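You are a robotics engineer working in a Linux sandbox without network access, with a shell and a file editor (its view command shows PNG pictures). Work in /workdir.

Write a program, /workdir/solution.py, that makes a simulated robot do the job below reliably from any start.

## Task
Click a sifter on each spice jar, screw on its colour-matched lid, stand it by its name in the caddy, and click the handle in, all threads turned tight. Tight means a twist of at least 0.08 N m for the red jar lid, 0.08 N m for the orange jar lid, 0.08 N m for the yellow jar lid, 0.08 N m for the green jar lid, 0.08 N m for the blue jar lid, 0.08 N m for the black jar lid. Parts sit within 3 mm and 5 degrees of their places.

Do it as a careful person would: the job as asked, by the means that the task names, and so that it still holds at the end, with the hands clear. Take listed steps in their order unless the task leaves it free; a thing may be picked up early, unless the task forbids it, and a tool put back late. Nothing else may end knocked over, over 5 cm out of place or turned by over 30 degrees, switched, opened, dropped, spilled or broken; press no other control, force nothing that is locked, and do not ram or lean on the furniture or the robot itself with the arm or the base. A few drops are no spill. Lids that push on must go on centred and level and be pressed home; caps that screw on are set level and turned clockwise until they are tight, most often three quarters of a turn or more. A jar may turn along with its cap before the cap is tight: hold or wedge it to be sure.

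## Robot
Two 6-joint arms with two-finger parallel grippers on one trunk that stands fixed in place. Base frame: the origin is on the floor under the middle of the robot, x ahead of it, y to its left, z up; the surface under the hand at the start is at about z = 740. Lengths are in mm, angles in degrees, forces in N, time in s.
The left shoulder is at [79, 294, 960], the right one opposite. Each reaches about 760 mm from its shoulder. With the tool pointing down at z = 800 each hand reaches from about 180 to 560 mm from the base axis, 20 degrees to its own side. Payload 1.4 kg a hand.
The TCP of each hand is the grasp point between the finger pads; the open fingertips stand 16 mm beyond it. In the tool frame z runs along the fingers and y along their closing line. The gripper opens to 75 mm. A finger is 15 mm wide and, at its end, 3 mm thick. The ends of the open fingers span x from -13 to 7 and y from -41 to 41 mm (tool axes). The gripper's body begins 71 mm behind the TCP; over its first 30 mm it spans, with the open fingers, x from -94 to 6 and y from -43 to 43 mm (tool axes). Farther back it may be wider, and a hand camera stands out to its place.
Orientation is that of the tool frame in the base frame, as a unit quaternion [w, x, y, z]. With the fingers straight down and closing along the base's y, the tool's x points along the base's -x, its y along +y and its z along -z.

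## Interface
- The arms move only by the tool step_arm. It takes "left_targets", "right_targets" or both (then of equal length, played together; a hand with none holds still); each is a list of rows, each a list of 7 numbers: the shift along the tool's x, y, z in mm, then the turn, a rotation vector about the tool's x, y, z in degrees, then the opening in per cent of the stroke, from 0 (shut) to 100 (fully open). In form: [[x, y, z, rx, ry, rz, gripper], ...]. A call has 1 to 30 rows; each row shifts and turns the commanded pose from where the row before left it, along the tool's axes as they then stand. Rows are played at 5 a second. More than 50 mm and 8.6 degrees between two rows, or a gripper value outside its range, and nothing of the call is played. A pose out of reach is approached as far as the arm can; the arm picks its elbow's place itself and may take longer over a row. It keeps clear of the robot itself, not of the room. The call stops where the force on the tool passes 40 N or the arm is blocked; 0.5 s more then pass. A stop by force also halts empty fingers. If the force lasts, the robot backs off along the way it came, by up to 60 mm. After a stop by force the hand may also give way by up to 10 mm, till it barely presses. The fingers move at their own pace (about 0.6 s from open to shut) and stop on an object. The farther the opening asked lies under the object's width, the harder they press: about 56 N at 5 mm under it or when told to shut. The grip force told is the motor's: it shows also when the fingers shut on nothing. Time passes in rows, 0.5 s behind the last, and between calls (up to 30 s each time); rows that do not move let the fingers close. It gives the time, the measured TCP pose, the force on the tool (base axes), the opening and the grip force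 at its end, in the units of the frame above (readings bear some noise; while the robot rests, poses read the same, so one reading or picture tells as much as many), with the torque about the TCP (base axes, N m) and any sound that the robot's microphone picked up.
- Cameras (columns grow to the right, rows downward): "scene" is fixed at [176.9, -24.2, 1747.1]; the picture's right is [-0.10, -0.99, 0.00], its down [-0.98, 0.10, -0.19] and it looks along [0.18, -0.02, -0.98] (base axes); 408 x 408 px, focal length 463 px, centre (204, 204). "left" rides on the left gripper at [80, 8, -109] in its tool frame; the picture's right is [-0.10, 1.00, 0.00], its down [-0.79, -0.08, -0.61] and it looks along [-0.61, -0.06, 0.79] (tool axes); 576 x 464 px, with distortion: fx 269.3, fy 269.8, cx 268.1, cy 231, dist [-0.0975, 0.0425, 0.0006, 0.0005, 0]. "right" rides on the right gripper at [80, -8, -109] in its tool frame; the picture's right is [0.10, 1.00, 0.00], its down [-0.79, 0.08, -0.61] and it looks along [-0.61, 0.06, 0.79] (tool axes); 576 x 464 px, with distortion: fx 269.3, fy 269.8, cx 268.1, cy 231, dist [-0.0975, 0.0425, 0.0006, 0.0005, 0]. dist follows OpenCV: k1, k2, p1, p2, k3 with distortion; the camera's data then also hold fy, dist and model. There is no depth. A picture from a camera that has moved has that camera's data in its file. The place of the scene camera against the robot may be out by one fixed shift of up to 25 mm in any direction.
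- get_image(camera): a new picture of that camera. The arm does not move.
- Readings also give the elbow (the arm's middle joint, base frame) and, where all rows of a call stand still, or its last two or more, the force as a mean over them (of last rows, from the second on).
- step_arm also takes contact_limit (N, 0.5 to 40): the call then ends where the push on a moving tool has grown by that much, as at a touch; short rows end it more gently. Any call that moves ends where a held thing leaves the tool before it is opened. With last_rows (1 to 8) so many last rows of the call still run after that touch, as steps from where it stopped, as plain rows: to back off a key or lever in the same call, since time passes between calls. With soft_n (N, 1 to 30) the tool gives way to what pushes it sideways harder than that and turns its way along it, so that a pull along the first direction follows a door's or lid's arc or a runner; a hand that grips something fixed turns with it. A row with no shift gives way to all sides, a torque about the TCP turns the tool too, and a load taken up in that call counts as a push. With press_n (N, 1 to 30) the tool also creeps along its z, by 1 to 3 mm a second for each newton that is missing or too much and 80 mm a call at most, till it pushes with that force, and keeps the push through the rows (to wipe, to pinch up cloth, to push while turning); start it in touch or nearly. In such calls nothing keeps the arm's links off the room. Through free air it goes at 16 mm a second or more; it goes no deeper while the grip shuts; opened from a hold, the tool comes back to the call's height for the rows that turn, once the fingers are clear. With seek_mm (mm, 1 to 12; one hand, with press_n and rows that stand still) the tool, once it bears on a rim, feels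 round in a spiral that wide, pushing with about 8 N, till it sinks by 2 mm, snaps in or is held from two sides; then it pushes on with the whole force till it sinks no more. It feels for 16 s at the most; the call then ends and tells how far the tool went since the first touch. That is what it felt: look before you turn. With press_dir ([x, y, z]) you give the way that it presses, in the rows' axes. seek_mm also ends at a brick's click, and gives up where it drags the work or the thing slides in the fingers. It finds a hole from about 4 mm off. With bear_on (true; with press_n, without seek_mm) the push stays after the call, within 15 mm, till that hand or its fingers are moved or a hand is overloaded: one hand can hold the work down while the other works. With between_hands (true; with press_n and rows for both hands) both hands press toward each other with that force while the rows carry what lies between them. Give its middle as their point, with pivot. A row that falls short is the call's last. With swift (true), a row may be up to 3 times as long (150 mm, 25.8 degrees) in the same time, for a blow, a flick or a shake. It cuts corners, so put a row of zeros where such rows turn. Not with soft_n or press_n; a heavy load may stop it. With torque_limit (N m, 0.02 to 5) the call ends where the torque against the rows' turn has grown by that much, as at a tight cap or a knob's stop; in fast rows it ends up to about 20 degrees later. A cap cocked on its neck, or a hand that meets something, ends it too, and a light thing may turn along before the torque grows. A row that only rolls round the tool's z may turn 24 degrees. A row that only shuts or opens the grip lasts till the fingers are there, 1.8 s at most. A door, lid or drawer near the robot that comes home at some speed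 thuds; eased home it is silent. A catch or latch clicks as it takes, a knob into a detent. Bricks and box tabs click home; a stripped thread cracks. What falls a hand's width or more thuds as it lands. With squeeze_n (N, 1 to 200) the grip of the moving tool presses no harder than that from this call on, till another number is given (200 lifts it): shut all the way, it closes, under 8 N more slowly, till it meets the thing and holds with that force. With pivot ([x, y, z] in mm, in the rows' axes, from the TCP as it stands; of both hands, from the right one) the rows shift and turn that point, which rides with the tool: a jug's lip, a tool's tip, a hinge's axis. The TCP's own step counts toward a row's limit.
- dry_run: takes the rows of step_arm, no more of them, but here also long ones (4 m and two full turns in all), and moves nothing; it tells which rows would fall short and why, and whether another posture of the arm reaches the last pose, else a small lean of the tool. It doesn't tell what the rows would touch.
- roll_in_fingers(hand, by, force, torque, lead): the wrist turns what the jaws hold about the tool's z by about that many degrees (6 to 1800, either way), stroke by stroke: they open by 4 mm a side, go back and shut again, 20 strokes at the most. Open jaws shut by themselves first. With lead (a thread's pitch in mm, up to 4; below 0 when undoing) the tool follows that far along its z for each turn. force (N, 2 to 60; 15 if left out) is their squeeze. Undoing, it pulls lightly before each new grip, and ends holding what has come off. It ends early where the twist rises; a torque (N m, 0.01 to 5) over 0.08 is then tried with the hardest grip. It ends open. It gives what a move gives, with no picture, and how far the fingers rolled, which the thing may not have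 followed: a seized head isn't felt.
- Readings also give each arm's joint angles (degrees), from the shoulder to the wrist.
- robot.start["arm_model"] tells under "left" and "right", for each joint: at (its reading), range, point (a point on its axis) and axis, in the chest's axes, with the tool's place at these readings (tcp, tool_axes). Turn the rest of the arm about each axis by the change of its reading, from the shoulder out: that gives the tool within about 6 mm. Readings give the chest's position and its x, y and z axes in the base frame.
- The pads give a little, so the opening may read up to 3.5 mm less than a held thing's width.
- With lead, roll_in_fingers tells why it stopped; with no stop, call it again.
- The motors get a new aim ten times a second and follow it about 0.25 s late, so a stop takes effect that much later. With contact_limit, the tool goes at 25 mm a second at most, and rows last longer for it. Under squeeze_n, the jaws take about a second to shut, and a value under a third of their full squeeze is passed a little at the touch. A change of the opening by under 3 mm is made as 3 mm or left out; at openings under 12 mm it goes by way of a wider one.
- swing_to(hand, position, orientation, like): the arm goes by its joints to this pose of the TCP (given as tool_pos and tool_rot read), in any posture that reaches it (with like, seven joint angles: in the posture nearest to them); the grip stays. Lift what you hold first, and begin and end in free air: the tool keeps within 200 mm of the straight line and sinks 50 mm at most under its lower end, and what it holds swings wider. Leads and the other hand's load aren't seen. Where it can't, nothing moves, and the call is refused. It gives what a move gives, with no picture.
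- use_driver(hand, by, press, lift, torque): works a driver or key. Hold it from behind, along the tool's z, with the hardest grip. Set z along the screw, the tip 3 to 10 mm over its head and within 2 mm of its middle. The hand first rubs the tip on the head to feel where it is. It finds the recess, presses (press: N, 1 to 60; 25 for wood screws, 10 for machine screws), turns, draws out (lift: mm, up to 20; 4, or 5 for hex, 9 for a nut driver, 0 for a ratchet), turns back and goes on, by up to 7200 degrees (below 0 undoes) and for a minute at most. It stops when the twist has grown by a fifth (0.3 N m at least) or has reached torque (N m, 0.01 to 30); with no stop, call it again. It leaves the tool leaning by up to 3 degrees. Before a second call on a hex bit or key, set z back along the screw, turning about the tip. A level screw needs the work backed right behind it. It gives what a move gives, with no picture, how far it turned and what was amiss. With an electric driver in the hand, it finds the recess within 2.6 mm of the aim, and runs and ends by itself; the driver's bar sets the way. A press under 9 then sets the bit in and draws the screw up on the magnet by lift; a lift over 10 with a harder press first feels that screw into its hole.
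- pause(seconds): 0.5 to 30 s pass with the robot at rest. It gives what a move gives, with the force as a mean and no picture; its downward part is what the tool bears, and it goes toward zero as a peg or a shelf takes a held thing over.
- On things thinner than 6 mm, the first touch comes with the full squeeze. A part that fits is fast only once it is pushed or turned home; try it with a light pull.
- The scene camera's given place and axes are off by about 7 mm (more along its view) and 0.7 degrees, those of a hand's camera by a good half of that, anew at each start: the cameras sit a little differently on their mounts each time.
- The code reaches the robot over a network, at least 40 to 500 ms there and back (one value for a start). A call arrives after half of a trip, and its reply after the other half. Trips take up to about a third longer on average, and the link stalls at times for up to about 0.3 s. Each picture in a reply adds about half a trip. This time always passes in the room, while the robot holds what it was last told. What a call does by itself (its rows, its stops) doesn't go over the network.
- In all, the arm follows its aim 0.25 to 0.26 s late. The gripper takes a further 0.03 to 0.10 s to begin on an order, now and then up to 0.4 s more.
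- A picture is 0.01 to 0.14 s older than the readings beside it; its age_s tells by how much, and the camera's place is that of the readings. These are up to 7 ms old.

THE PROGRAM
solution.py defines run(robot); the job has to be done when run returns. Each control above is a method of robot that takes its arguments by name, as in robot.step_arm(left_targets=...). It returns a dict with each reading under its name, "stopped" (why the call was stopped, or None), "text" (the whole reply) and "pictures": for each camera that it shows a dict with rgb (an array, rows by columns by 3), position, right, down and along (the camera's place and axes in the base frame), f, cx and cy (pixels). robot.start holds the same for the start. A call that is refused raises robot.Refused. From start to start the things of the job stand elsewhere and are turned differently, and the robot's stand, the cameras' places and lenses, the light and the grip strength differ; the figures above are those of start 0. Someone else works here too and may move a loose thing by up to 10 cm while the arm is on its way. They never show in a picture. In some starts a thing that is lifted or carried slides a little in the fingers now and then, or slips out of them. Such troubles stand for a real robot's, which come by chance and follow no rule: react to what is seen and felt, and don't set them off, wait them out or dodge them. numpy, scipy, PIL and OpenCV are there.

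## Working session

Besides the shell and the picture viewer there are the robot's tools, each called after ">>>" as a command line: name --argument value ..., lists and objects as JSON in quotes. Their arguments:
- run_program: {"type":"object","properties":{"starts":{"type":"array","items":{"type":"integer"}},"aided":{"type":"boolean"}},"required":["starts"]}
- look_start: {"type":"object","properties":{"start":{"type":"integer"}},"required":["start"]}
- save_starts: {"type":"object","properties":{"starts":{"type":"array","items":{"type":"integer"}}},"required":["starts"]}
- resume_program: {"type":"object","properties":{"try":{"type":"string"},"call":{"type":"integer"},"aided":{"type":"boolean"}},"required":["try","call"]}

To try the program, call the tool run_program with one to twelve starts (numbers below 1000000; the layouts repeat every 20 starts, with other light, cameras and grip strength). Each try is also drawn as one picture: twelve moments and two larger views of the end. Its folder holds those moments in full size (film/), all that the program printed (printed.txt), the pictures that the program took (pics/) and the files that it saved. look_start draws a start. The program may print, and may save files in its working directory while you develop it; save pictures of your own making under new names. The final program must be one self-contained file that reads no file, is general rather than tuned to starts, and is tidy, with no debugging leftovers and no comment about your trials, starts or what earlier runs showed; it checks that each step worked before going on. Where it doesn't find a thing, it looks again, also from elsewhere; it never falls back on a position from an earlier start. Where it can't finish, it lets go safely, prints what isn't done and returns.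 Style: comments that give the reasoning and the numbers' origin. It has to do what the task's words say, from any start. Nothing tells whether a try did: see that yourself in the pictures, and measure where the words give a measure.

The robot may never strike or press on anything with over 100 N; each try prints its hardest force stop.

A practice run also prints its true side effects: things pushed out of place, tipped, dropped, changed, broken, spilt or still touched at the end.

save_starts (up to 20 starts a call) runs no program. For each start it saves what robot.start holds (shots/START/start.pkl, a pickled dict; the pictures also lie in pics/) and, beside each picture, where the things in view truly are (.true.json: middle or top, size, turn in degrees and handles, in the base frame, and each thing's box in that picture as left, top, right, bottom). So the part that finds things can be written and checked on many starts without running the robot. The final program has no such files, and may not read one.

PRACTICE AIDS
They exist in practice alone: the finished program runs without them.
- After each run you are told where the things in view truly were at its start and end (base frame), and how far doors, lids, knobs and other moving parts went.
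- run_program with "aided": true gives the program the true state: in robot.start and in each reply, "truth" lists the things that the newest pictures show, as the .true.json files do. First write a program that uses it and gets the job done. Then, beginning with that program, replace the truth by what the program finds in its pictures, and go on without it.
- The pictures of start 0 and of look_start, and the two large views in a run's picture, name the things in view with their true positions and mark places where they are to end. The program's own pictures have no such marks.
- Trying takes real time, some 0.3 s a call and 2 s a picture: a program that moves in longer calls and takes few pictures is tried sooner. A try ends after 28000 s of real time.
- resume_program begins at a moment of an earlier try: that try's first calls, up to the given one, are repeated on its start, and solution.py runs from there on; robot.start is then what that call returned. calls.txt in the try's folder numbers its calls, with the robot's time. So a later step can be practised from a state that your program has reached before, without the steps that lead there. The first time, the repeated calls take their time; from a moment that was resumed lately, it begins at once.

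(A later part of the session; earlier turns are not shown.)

```bash
cd /workdir && ls -la . src && wc -l src/*.py
```

```text
.:
total 280
drwxr-xr-x  9 agent agent  4096 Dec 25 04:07 .
drwxr-xr-x 22 root  root   4096 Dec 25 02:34 ..
drwxr-xr-x  2 agent agent  4096 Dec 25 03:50 __pycache__
-rw-r--r--  1 agent agent   633 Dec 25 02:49 an1.py
-rw-r--r--  1 agent agent  1101 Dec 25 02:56 an10.py
-rw-r--r--  1 agent agent   998 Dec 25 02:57 an11.py
-rw-r--r--  1 agent agent   859 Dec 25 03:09 an12.py
-rw-r--r--  1 agent agent   623 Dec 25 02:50 an2.py
-rw-r--r--  1 agent agent  1555 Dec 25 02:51 an3.py
-rw-r--r--  1 agent agent   694 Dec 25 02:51 an4.py
-rw-r--r--  1 agent agent  2670 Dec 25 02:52 an5.py
-rw-r--r--  1 agent agent  1734 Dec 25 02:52 an6.py
-rw-r--r--  1 agent agent  1005 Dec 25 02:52 an7.py
-rw-r--r--  1 agent agent  2297 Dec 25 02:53 an8.py
-rw-r--r--  1 agent agent  1305 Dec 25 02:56 an9.py
-rw-r--r--  1 agent agent   862 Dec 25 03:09 cl.py
-rw-r--r--  1 agent agent  2558 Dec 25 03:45 col.py
-rw-r--r--  1 agent agent  3427 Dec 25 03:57 dev.py
-rw-r--r--  1 agent agent  3953 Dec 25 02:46 devlib.py
-rw-r--r--  1 agent agent  1150 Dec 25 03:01 e1.py
-rw-r--r--  1 agent agent   876 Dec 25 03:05 e2.py
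-rw-r--r--  1 agent agent  2198 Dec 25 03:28 e3.py
-rw-r--r--  1 agent agent  1149 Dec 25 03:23 e4.py
-rw-r--r--  1 agent agent   954 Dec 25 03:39 e5.py
-rw-r--r--  1 agent agent  1140 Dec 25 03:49 e6.py
-rw-r--r--  1 agent agent   590 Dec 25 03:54 ed.py
-rw-r--r--  1 agent agent  3921 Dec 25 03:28 exp.py
-rw-r--r--  1 agent agent  1744 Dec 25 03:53 fd.py
-rw-r--r--  1 agent agent  2372 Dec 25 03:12 fing.pkl
-rw-r--r--  1 agent agent  1190 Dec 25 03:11 fing.py
-rw-r--r--  1 agent agent  3408 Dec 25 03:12 fing2.py
-rw-r--r--  1 agent agent   750 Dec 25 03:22 jl.py
-rw-r--r--  1 agent agent   823 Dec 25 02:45 kin0.py
-rw-r--r--  1 agent agent  1121 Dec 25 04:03 lay.py
-rw-r--r--  1 agent agent 27613 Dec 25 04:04 layouts.pkl
-rw-r--r--  1 agent agent 27950 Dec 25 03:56 layouts0.pkl
-rwxr-xr-x  1 agent agent   141 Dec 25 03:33 lg.sh
-rw-r--r--  1 agent agent  1228 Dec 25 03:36 parts.py
drwxr-xr-x  2 agent agent  4096 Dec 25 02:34 pics
-rw-r--r--  1 agent agent   830 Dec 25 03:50 pl.py
-rw-r--r--  1 agent agent   457 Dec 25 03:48 rm.py
-rw-r--r--  1 agent agent   466 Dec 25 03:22 rp.py
drwxr-xr-x 25 agent agent  4096 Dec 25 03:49 runs
drwxr-xr-x 22 agent agent  4096 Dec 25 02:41 shots
-rw-r--r--  1 agent agent  2938 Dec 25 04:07 sim.py
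-rw-r--r--  1 agent agent   106 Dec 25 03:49 solution.py
drwxr-xr-x  2 agent agent  4096 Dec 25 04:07 src
drwxr-xr-x  3 agent agent  4096 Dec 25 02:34 start0
-rw-r--r--  1 agent agent   597 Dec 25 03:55 t1.py
-rw-r--r--  1 agent agent   975 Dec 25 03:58 t2.py
-rw-r--r--  1 agent agent   570 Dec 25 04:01 t3.py
-rw-r--r--  1 agent agent   958 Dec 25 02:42 tab.py
-rw-r--r--  1 agent agent   669 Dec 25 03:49 tri.py
drwxr-xr-x  2 agent agent  4096 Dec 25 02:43 v
-rw-r--r--  1 agent agent  5448 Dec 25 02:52 vis0.py

src:
total 112
drwxr-xr-x 2 agent agent  4096 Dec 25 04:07 .
drwxr-xr-x 9 agent agent  4096 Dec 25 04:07 ..
-rw-r--r-- 1 agent agent  8146 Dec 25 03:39 a_geom.py
-rw-r--r-- 1 agent agent  6098 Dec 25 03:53 b_belief.py
-rw-r--r-- 1 agent agent 12477 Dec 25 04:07 c_arm.py
-rw-r--r-- 1 agent agent 17452 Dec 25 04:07 d_measure.py
-rw-r--r-- 1 agent agent  6213 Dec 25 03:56 e_find.py
-rw-r--r-- 1 agent agent 10277 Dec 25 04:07 f_room.py
-rw-r--r-- 1 agent agent 10539 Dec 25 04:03 g_plan.py
-rw-r--r-- 1 agent agent 16528 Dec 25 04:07 h_job.py
  202 src/a_geom.py
  149 src/b_belief.py
  256 src/c_arm.py
  339 src/d_measure.py
  107 src/e_find.py
  188 src/f_room.py
  196 src/g_plan.py
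  346 src/h_job.py
 1783 total
```

```bash
cd /workdir && cat src/a_geom.py src/b_belief.py
```

```text
import itertools

import cv2
import numpy as np
from scipy import ndimage

SIDE = {"left": 1, "right": -1}
TABLE = 740.0
UP = np.array([0.0, 0.0, 1.0])
DOWN = np.diag([-1.0, 1.0, -1.0])       # the tool's axes with the fingers straight down


# --------------------------------------------------------------------------
# Poses: 4 x 4 matrices, mm and degrees
# --------------------------------------------------------------------------

def rot(vector):
    return cv2.Rodrigues(np.radians(np.asarray(vector, float)))[0]


def rotvec(matrix):
    """Rotation vector of a matrix, exact for tiny turns too."""
    skew = np.array([matrix[2, 1] - matrix[1, 2], matrix[0, 2] - matrix[2, 0],
                     matrix[1, 0] - matrix[0, 1]]) / 2
    sine, cosine = np.linalg.norm(skew), (np.trace(matrix) - 1) / 2
    if cosine < -0.9:
        return np.degrees(cv2.Rodrigues(np.ascontiguousarray(matrix))[0].ravel())
    return np.degrees(skew * (np.arctan2(sine, cosine) / sine if sine > 1e-12 else 1))


def frame(position=(0, 0, 0), turn=(0, 0, 0)):
    pose = np.eye(4)
    pose[:3, :3] = turn if np.ndim(turn) == 2 else rot(turn)
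    pose[:3, 3] = position
    return pose


def inverse(pose):
    return frame(-pose[:3, :3].T @ pose[:3, 3], pose[:3, :3].T)


def carry(pose, points):
    return np.asarray(points, float) @ pose[:3, :3].T + pose[:3, 3]


def shifted(pose, shift):
    return frame(shift) @ pose


def raised(pose, height):
    return shifted(pose, UP * height)


def twist(start, end):
    """Shift and turn from one pose to another, in base axes."""
    return np.r_[end[:3, 3] - start[:3, 3], rotvec(end[:3, :3] @ start[:3, :3].T)]


def nudged(pose, step):
    return frame(pose[:3, 3] + step[:3], rot(step[3:]) @ pose[:3, :3])


def line(start, end, mm=25.0, degrees=7.0):
    """Evenly spaced poses after start, up to and including end."""
    step = twist(start, end)
    count = int(max(1, np.ceil(np.linalg.norm(step[:3]) / mm),
                    np.ceil(np.linalg.norm(step[3:]) / degrees)))
    return [nudged(start, step * (i + 1) / count) for i in range(count)]


def pointing(position, heading=0.0, pitch=0.0, lean=0.0):
    """Tool pose: fingers down, leaned to the left, pitched forward, turned to heading."""
    return frame(position, rot([0, 0, heading]) @ rot([0, -pitch, 0]) @ rot([lean, 0, 0]) @ DOWN)


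def attitude(pose):
    """Heading, pitch and lean of a tool pose."""
    turn = pose[:3, :3] @ DOWN
    return np.degrees([np.arctan2(turn[1, 0], turn[0, 0]), np.arcsin(np.clip(turn[2, 0], -1, 1)),
                       np.arctan2(turn[2, 1], turn[2, 2])])


def level(heading, length=1.0):
    return length * np.array([np.cos(np.radians(heading)), np.sin(np.radians(heading)), 0])


def bearing(vector):
    return np.degrees(np.arctan2(vector[1], vector[0]))


def wrapped(angle, period=360.0):
    return (angle + period / 2) % period - period / 2


def lean_of(pose):
    return np.degrees(np.arccos(np.clip(pose[2, 2], -1, 1)))


def apart(a, b):
    """Distance in the table's plane between two poses or points."""
    a, b = (np.asarray(v)[:2, 3] if np.ndim(v) == 2 else np.asarray(v)[:2] for v in (a, b))
    return float(np.linalg.norm(a - b))


# --------------------------------------------------------------------------
# The arm's nominal geometry: robot.start["arm_model"] turned to zero angles
# --------------------------------------------------------------------------

JOINT_RANGE = np.array([[-148, 173], [-88, 118], [2, 175], [-88, 88], [2, 178], [-118, 118]], float)
UPPER_ARM, FOREARM, WRIST = 264.0, np.hypot(60, 245), 74.0
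ELBOW_BEND = np.arctan2(60, 245)            # the forearm is cranked by 60 mm
TCP_FROM_WRIST = np.array([44.0, 0.0, 166.3])
# Link, centre of mass (x, inward, z at zero angles) and kg: rough figures, which only
# shape how the sag varies with posture; its size is estimated from the pictures.
MASSES = ((1, (80, 0, 1092), 1.47), (2, (40, 0, 1370), 0.98), (3, (20, 0, 1520), 0.47),
          (4, (20, 0, 1543), 0.4), (5, (20, 70, 1543), 0.7))


class Chain:
    def __init__(self, hand):
        side = self.side = SIDE[hand]
        self.foot = np.array([60.0, 300.0 * side, 960.0])
        self.points = np.array([[x, 300 * side, z] for x, z in (
            (60, 919), (80, 960), (80, 1224), (20, 1469), (20, 1543), (20, 1543))], float)
        self.axes = np.array([[0, 0, -side], [0, 1, 0], [0, 1, 0], [0, 1, 0],
                              [-side, 0, 0], [0, 1, 0]], float)
        self.home = frame([64, 133.7 * side, 1543],
                          np.array([[1, 0, 0], [0, 0, -side], [0, side, 0]], float))

    def links(self, q):
        pose, poses = np.eye(4), []
        for point, axis, angle in zip(self.points, self.axes, q):
            turn = rot(axis * angle)
            pose = pose @ frame(point - turn @ point, turn)
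            poses.append(pose)
        return poses

    def tool(self, q):
        return self.links(q)[-1] @ self.home

    def joint_lines(self, q):
        """A point on each joint's axis and its direction, and the links' poses."""
        links = self.links(q)
        points = np.array([carry(pose, p) for pose, p in zip(links, self.points)])
        axes = np.array([pose[:3, :3] @ a for pose, a in zip(links, self.axes)])
        return points, axes, links

    def torques(self, q, force, point):
        """Joint torques (N m) that a force at a point gives."""
        points, axes, _ = self.joint_lines(q)
        return (axes * np.cross((point - points) / 1000, force)).sum(1)

    def gravity(self, q):
        points, axes, links = self.joint_lines(q)
        total = np.zeros(6)
        for link, (x, inward, z), mass in MASSES:
            arm = (carry(links[link], [x, (300 - inward) * self.side, z]) - points) / 1000
            total[:link + 1] += (9.81 * mass * (axes[:, 1] * arm[:, 0] - axes[:, 0] * arm[:, 1]))[:link + 1]
        return total

    def polar(self, pose):
        """Distance and bearing from the arm's foot, height, heading against that bearing, pitch
        and lean. Blending these moves the hand as the arm likes it and keeps a load upright."""
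        swing = bearing(pose[:3, 3] - self.foot)
        heading, pitch, lean = attitude(pose)
        return np.array([apart(pose, self.foot), swing, pose[2, 3], wrapped(heading - swing), pitch, lean])

    def unpolar(self, values):
        out, swing, height, heading, pitch, lean = values
        return pointing([*(self.foot + level(swing, out))[:2], height], swing + heading, pitch, lean)

    def solve(self, pose):
        """Joint angles (elbow up) for a tool pose, or None where it is too far."""
        turn = pose[:3, :3]
        wrist = pose[:3, 3] - turn @ TCP_FROM_WRIST - self.foot
        swing = np.arctan2(wrist[1], wrist[0])
        ahead = np.array([np.cos(swing), np.sin(swing), 0])
        aside = np.array([-ahead[1], ahead[0], 0])
        fingers = turn[:, 2]
        pitch = np.arctan2(fingers @ ahead, fingers[2]) % (2 * np.pi)
        out = wrist @ ahead - 20 - WRIST * np.sin(pitch)
        high = wrist[2] - WRIST * np.cos(pitch)
        cosine = (out ** 2 + high ** 2 - UPPER_ARM ** 2 - FOREARM ** 2) / (2 * UPPER_ARM * FOREARM)
        if abs(cosine) > 1:
            return None
        bend = np.arccos(cosine)
        shoulder = np.arctan2(out, high) - np.arctan2(FOREARM * np.sin(bend), UPPER_ARM + FOREARM * cosine)
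        elbow = bend + ELBOW_BEND
        pitch_axis = np.cos(pitch) * ahead - np.sin(pitch) * UP
        roll = np.arctan2(pitch_axis @ turn[:, 1], pitch_axis @ turn[:, 0])
        return np.degrees([-self.side * swing, shoulder, elbow, pitch - shoulder - elbow,
                           np.pi / 2 + self.side * np.arcsin(np.clip(fingers @ aside, -1, 1)),
                           self.side * roll])


def slack(q):
    """Degrees to the nearest joint limit. A straight elbow counts as one, at half weight,
    since the last degrees before it gain no reach and make the arm hard to steer."""
    if q is None:
        return -90.0
    return min((q - JOINT_RANGE[:, 0]).min(), (JOINT_RANGE[:, 1] - q).min(),
               (q[2] - np.degrees(ELBOW_BEND)) / 2)


# --------------------------------------------------------------------------
# Belief: one Kalman filter over the arms' errors, the cameras' and all places
# --------------------------------------------------------------------------

class Belief:
    def __init__(self):
        self.mean = np.zeros(0)
        self.cov = np.zeros((0, 0))

    def add(self, spread, mean=0.0):
        spread = np.asarray(spread, float)
        index = np.arange(len(self.mean), len(self.mean) + len(spread))
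        self.mean = np.r_[self.mean, np.zeros(len(spread))]
        self.cov = np.pad(self.cov, (0, len(spread)))
        self.reset(index, spread, mean)
        return index

    def reset(self, index, spread, mean=0.0):
        self.mean[index] = mean
        self.cov[index] = 0
        self.cov[:, index] = 0
        self.cov[index, index] = np.square(spread)

    def tie(self, index, slopes):
        """Let freshly reset values also share the errors of those that they were derived from."""
        shared = slopes @ self.cov
        self.cov[index] += shared
        self.cov[:, index] += shared.T
        self.cov[np.ix_(index, index)] += shared @ slopes.T

    def loosen(self, index, spread):
        self.cov[index, index] += np.square(spread)

    def fade(self, index, keep, spread):
        """Let values that wander about zero lose all but the share keep of what was known."""
        self.mean[index] *= keep
        self.cov[index] *= keep[:, None]
        self.cov[:, index] *= keep
        self.loosen(index, np.sqrt(1 - keep ** 2) * spread)

    def slopes(self, pose_of, index):
        """How a pose (a function of the values) shifts and turns with each value."""
        pose, result = pose_of(self.mean), np.zeros((6, len(self.mean)))
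        for i in index:
            values = self.mean.copy()
            values[i] += 1e-3
            result[:, i] = twist(pose, pose_of(values)) / 1e-3
        return result


class Thing:
    """A rigid thing: a rough pose, in the base frame or in its holder's, and a correction to it.
    Its origin is the middle of its underside."""

    ON_TABLE = np.array([1, 1, 0.01, 0.01, 0.01, 1])

    def __init__(self, belief, kind, colour=None):
        self.belief, self.kind, self.colour = belief, kind, colour
        self.index = belief.add(np.zeros(6))
        self.rough = None       # None while its place is unknown
        self.holder = None      # an arm, or the thing that it sits in
        self.top = None         # of a jar: None, "sifter" or "lid"

    def __str__(self):
        return " ".join(filter(None, (self.colour, self.kind)))

    def stand(self, x, y, yaw=0.0, spread=2.0):
        self.put(frame([x, y, TABLE], [0, 0, yaw]), self.ON_TABLE * spread)

    def put(self, pose, spread, holder=None):
        self.rough, self.holder = pose, holder
        self.belief.reset(self.index, spread)

    def local(self, values=None):
        values = self.belief.mean if values is None else values
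        return nudged(self.rough, values[self.index])

    def pose(self, values=None):
        local = self.local(values)
        return local if self.holder is None else self.holder.pose(values) @ local

    @property
    def at(self):
        return self.pose()[:3, 3]

    @property
    def depends_on(self):
        return self.index if self.holder is None else np.r_[self.index, self.holder.index]


# --------------------------------------------------------------------------
# Cameras
# --------------------------------------------------------------------------

def given_pose(picture):
    u, _, v = np.linalg.svd(np.array([picture["right"], picture["down"], picture["along"]], float).T)
    return frame(picture["position"], u @ v)


class View:
    """A picture with its lens and the best known pose of its camera."""

    def __init__(self, picture, pose):
        self.rgb = np.ascontiguousarray(picture["rgb"])
        self.smooth = cv2.GaussianBlur(self.rgb.astype(np.float32), (0, 0), 0.6)
        self.focal = np.array([picture["f"], picture.get("fy", picture["f"])], float)
        self.centre = np.array([picture["cx"], picture["cy"]], float)
        self.dist = np.array(picture.get("dist", np.zeros(5)), float)
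        self.pose = pose
        self.hidden = np.zeros(self.rgb.shape[:2], np.uint8)

    @property
    def eye(self):
        return self.pose[:3, 3]

    def project(self, points):
        local = (np.asarray(points, float) - self.eye) @ self.pose[:3, :3]
        depth = np.maximum(local[..., 2], 1.0)
        x, y = np.clip(local[..., 0] / depth, -3, 3), np.clip(local[..., 1] / depth, -3, 3)
        k1, k2, p1, p2, k3 = self.dist
        r = x * x + y * y
        gain = 1 + r * (k1 + r * (k2 + r * k3))
        return np.stack([x * gain + 2 * p1 * x * y + p2 * (r + 2 * x * x),
                         y * gain + p1 * (r + 2 * y * y) + 2 * p2 * x * y], -1) * self.focal + self.centre

    def sample(self, pixels, image=None):
        image = self.smooth if image is None else image
        pixels = np.asarray(pixels, np.float32)
        grid = pixels.reshape(-1, pixels.shape[-2], 2)
        values = cv2.remap(image, grid[..., 0], grid[..., 1], cv2.INTER_LINEAR,
                           borderMode=cv2.BORDER_REPLICATE)
        return values.reshape(pixels.shape[:-1] + image.shape[2:])

    def shows(self, pixels, border=3):
        height, width = self.hidden.shape
        inside = ((pixels > border) & (pixels < [width - 1 - border, height - 1 - border])).all(-1)
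        return inside & (self.sample(pixels, self.hidden) == 0)

    def hide(self, corners, grow):
        """Mask the convex body with these corners."""
        mix = np.linspace(0, 1, 5)[:, None, None, None]
        points = (mix * corners[:, None] + (1 - mix) * corners[None]).reshape(-1, 3)
        points = points[(points - self.eye) @ self.pose[:3, 2] > 10]
        if len(points):
            hull = cv2.convexHull(np.clip(self.project(points), -3000, 3000).astype(np.int32))
            cv2.fillConvexPoly(self.hidden, hull, 255)
            cv2.polylines(self.hidden, [hull], True, 255, 2 * grow + 1)
```

```bash
cd /workdir && cat src/c_arm.py
```

```text
# --------------------------------------------------------------------------
# An arm: where its hand truly is, and how to get it somewhere
# --------------------------------------------------------------------------

class Setback(Exception):
    """A step did not work; the caller looks again and tries anew."""


STROKE = 75.0
PLAY = np.array([0.07, 0.04, 0.04, 0.06, 0.08, 0.08])       # degrees left unexplained, per joint
# The joints give like springs (degrees per N m): 80 N m/rad in the arm, 10 in the wrist.
GIVE = np.degrees(1 / np.array([80.0, 80.0, 80.0, 10.0, 10.0, 10.0]))
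FRICTION = np.array([0.22, 0.60, 0.48, 0.33, 0.36, 0.40])   # degrees a joint rests short of its aim
STICKING = np.array([0.08, 0.1, 0.08, 0.12, 0.2, 0.2])      # and how much that scatters


def eased(rows):
    """Shares of a way for each row, slow at both ends."""
    count = int(np.ceil(1.3 * rows)) + 1
    return (1 - np.cos(np.pi * np.arange(1, count + 1) / count)) / 2


class Arm:
    """The readings come from the motors. The true pose follows from them through a shifted,
    tilted foot, a zero error in each joint, sag under gravity and the gears' backlash."""

    def __init__(self, robot, hand, belief):
        self.robot, self.hand, self.belief = robot, hand, belief
        self.chain = Chain(hand)
        self.foot = belief.add([8, 6, 4, 0.6, 0.8, 0.01], [0, 0, 0, 0, -0.8, 0])
        self.zero = belief.add([0.5, 0.5, 0.5, 2.2, 2.2, 2.2])
        self.sag = belief.add([0, 0.02, 0.02, 0.08, 0.15, 0.15], [0, 0.04, 0.025, 0.26, 0.2, 0.2])
        self.backlash = belief.add([0.06] * 6, 0.13)
        self.play = belief.add(PLAY)
        self.index = np.r_[self.foot, self.zero, self.sag, self.backlash, self.play]
        self.mount = belief.add([3.5] * 3 + [0.25] * 3)
        side = SIDE[hand]
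        right, along = np.array([-0.0975 * side, 0.9952, 0]), np.array([-0.609, -0.0597 * side, 0.7909])
        self.camera_mount = given_pose({"position": [80, 8 * side, -109.4], "right": right,
                                        "down": np.cross(along, right), "along": along})
        self.reading_bias = np.zeros(3)
        self.lift = 0.0                 # N upward, on a load; below zero while it presses down
        self.lift_point = np.zeros(3)   # where, in the tool frame
        self.trailing = np.zeros(6)     # -1 to 1: where each link lies in its backlash
        self.q = self.chain.solve(self.read_pose(robot.start))
        self.note(robot.start)
        self.note_picture(robot.start["pictures"][hand])
        self.aim, self.aim_is_sure = self.chain.tool(self.q), True
        self.friction, self.droop = FRICTION, np.zeros(6)
        self.opening = 100.0
        self.held, self.held_width = None, 0.0
        self.parked = False
        self.heard = ""
        self.fingers = Thing(belief, "fingers")
        self.fingers.put(np.eye(4), np.zeros(6), self)
        self.finger_sightings = 0

    # ---- where it is

    def read_pose(self, reply):
        w, x, y, z = reply[self.hand + "_tool_rot"]
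        sine = np.linalg.norm([x, y, z])
        turn = np.degrees(2 * np.arctan2(sine, w)) * np.array([x, y, z]) / max(sine, 1e-9)
        return frame(np.array(reply[self.hand + "_tool_pos"]) - self.reading_bias, turn)

    def set_angles(self, q):
        if q is not None:
            moved = np.abs(q - self.q)
            self.trailing = np.clip(self.trailing - (q - self.q) * (moved > 0.1) / 0.15, -1, 1)
            self.belief.fade(self.play, np.exp(-moved / 2 - moved.max() / 40), PLAY)
            self.q = q
        self.load = self.chain.gravity(self.q) - self.effort(self.q)

    def effort(self, q):
        """The joint torques that the lift takes."""
        if not self.lift:
            return np.zeros(6)
        return self.chain.torques(q, self.lift * UP, carry(self.chain.tool(q), self.lift_point))

    def note(self, reply):
        self.reply = reply
        self.width = reply[self.hand + "_grip_width"]
        self.force = np.array(reply.get(self.hand + "_mean force", reply[self.hand + "_ft_force"]))
        self.twist = reply[self.hand + "_torque"][2]
        self.set_angles(self.chain.solve(self.read_pose(reply)))

    def note_picture(self, picture):
        """A picture's camera data give the read pose with more digits than the readings do."""
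        pose = given_pose(picture) @ inverse(self.camera_mount)
        error = np.clip(self.read_pose(self.reply)[:3, 3] - pose[:3, 3], -1, 1)
        self.reading_bias = self.reading_bias + error * (0.3 if self.reading_bias.any() else 1)
        self.set_angles(self.chain.solve(pose))

    def joint_error(self, values, load, trailing):
        weighed = np.tanh(load / 0.1)       # 0.1 N m of weight takes up the backlash
        side = weighed + (1 - np.abs(weighed)) * trailing
        return values[self.zero] + values[self.sag] * load + values[self.backlash] * side + values[self.play]

    def footing(self, values):
        step = values[self.foot]
        return frame(self.chain.foot + step[:3], step[3:]) @ frame(-self.chain.foot)

    def pose(self, values=None):
        values = self.belief.mean if values is None else values
        q = self.q + self.joint_error(values, self.load, self.trailing)
        return self.footing(values) @ self.chain.tool(q)

    def camera_in_hand(self, values=None):
        values = self.belief.mean if values is None else values
        return nudged(self.camera_mount, values[self.mount])

    def camera(self, values=None):
        return self.pose(values) @ self.camera_in_hand(values)

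    def angles_for(self, pose, trailing=0.0):
        """The readings at which the hand truly has this pose, or None."""
        values = self.belief.mean
        q = self.chain.solve(inverse(self.footing(values)) @ pose)
        if q is None:
            return None
        return q - self.joint_error(values, self.chain.gravity(q) - self.effort(q), trailing)

    def slack_at(self, pose):
        values = self.belief.mean
        q = self.chain.solve(inverse(self.footing(values)) @ pose)
        return slack(None if q is None else q - values[self.zero])

    def reachable(self, pose):
        """High up, the wrist can't point straight down far out: the pose tipped outward as needed."""
        across = level(bearing(pose[:3, 3] - self.chain.foot) - 90)
        for tip in np.arange(0, 25, 1.5):
            tipped = nudged(pose, np.r_[0, 0, 0, across * tip])
            if self.slack_at(tipped) >= 2.5:
                return tipped
        return None

    # ---- moving

    def send(self, aims, rest=0, **options):
        """Play aims (joint readings) as rows. Rows are steps, so the aim is kept track of here."""
        rows, pose = [], self.aim
        for aim in aims:
            for point in line(pose, self.chain.tool(aim), 49, 8.5):
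                step = inverse(pose) @ point
                rows.append([*step[:3, 3].tolist(), *rotvec(step[:3, :3]).tolist(), self.opening])
                pose = point
        rows += [[0.0] * 6 + [self.opening]] * rest
        for first in range(0, len(rows), 30):
            reply = self.robot.step_arm(**{self.hand + "_targets": rows[first:first + 30]}, **options)
            self.note(reply)
            self.heard += str(reply.get("heard", ""))
            if reply["stopped"] or f"{self.hand} hand out of reach" in reply["text"]:
                self.aim, self.aim_is_sure = self.chain.tool(self.q), False     # about where the hand is
                raise Setback(f"the {self.hand} arm stopped short: {reply['stopped'] or 'out of reach'}")
        self.aim = pose

    def angles_along(self, poses):
        path, last, trailing = [], self.q, self.trailing
        for pose in poses:
            q = self.angles_for(pose, trailing)
            if slack(q) < 0.5:
                raise Setback(f"out of the {self.hand} arm's reach")
            trailing = np.clip(trailing - (q - last) / 0.3, -1, 1)
            last = self.angles_for(pose, trailing)
            path.append(last)
        return path

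    def follow(self, path, rest=0):
        """Run through joint angles, aiming ahead of each moving joint by its friction."""
        start, anchor, way, aims = self.q, self.q, np.zeros(6), []
        for q in path:
            moving = np.abs(q - anchor) > 0.08
            way = np.where(moving, np.sign(q - anchor), way)
            anchor = np.where(moving, q, anchor)
            aims.append(anchor + way * self.friction + self.droop + GIVE * self.effort(anchor))
        self.send(aims, rest)
        return way * (np.abs(self.q - start) > 0.5), self.q - anchor

    def glide(self, poses, rest=0):
        """Follow poses in free air, and learn a little from where the joints come to rest."""
        way, past = self.follow(self.angles_along(poses), rest)
        past = np.clip(past, -0.5, 0.5) * (way != 0)
        self.friction = self.friction - 0.06 * way * past
        self.droop = self.droop - 0.06 * past

    def slide(self, goal, mm=20.0):
        """A straight move that starts and ends gently, at about mm a row."""
        start = self.pose()
        step = twist(start, goal)
        rows = max(np.linalg.norm(step[:3]) / mm, np.linalg.norm(step[3:]) / 5)
        self.glide([nudged(start, step * share) for share in eased(rows)])

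    def steer(self, goal, point, mm=2.0, rest=0):
        """A short, exact move of a point of the hand. A joint that moves at all sticks and slips
        by a tenth of a degree or two, so only those move that gain more than this puts at risk."""
        wanted = self.angles_along([goal])[0] - self.q
        points, axes, _ = self.chain.joint_lines(self.q)
        lever = np.radians(np.cross(axes, carry(self.chain.tool(self.q), point) - points))
        effect = np.hstack([lever * [1, 1, 0.5], axes * 0.7]).T     # a degree weighs 0.7 mm
        risk = (effect ** 2).sum(0) * STICKING ** 2
        options = []
        for moving in itertools.product((0, 1), repeat=6):
            step = np.linalg.lstsq(effect * moving, effect @ wanted, rcond=None)[0]
            options.append((np.sum((effect @ (wanted - step)) ** 2) + risk @ moving, step))
        step = min(options, key=lambda option: option[0])[1]
        count = int(np.linalg.norm(step @ lever) / mm) + 2
        self.follow([self.q + step * (i + 1) / count for i in range(count)], rest)

    def miss(self, goal, point):
        return carry(self.pose(), point) - carry(goal, point)

    def settle(self, goal, point, within, tries=5):
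        """Correct the hand until this point of it is sideways within so many mm of its goal."""
        for _ in range(tries):
            miss = self.miss(goal, point)
            if np.hypot(*miss[:2]) < within and abs(miss[2]) < 2 * within:
                return
            self.steer(goal, point, rest=1)

    def bear(self, poses, forces, point, rest=0):
        """Hold these poses while pushing down with these forces at a point of the hand.
        The aims lie beyond the poses by what each joint gives under its share of the force."""
        aims, last, self.lift_point = [], self.q, point
        for pose, force in zip(poses, forces):
            self.lift = -force
            q = self.angles_for(pose)
            if slack(q) < 0.5:
                raise Setback(f"out of the {self.hand} arm's reach")
            aims.append(q + GIVE * self.effort(q) + self.droop + self.friction * np.clip((q - last) / 0.5, -1, 1))
            last = q
        self.send(aims, rest)

    def fix_aim(self):
        """After a stop the aim is known only roughly; a swing to where the hand is sets it anew."""
        position, orientation, like = (self.reply[self.hand + name] for name in
                                       ("_tool_pos", "_tool_rot", "_joint angles"))
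        aim = self.read_pose(self.reply)
        self.note(self.robot.swing_to(hand=self.hand, position=position, orientation=orientation, like=like))
        self.aim, self.aim_is_sure = aim, True

    def take(self, thing, weight):
        self.held, self.held_width, self.lift = thing, self.width, weight
        self.lift_point = thing.local()[:3, 3] if thing else np.zeros(3)

    def still_holds(self):
        return self.width > self.held_width - 5

    def open_to(self, width):
        """Takes effect with the next rows."""
        self.opening = float(np.clip(100 * width / STROKE, 0, 100))

    def grip(self, width, **options):
        self.open_to(width)
        self.send([], rest=1, **options)
```

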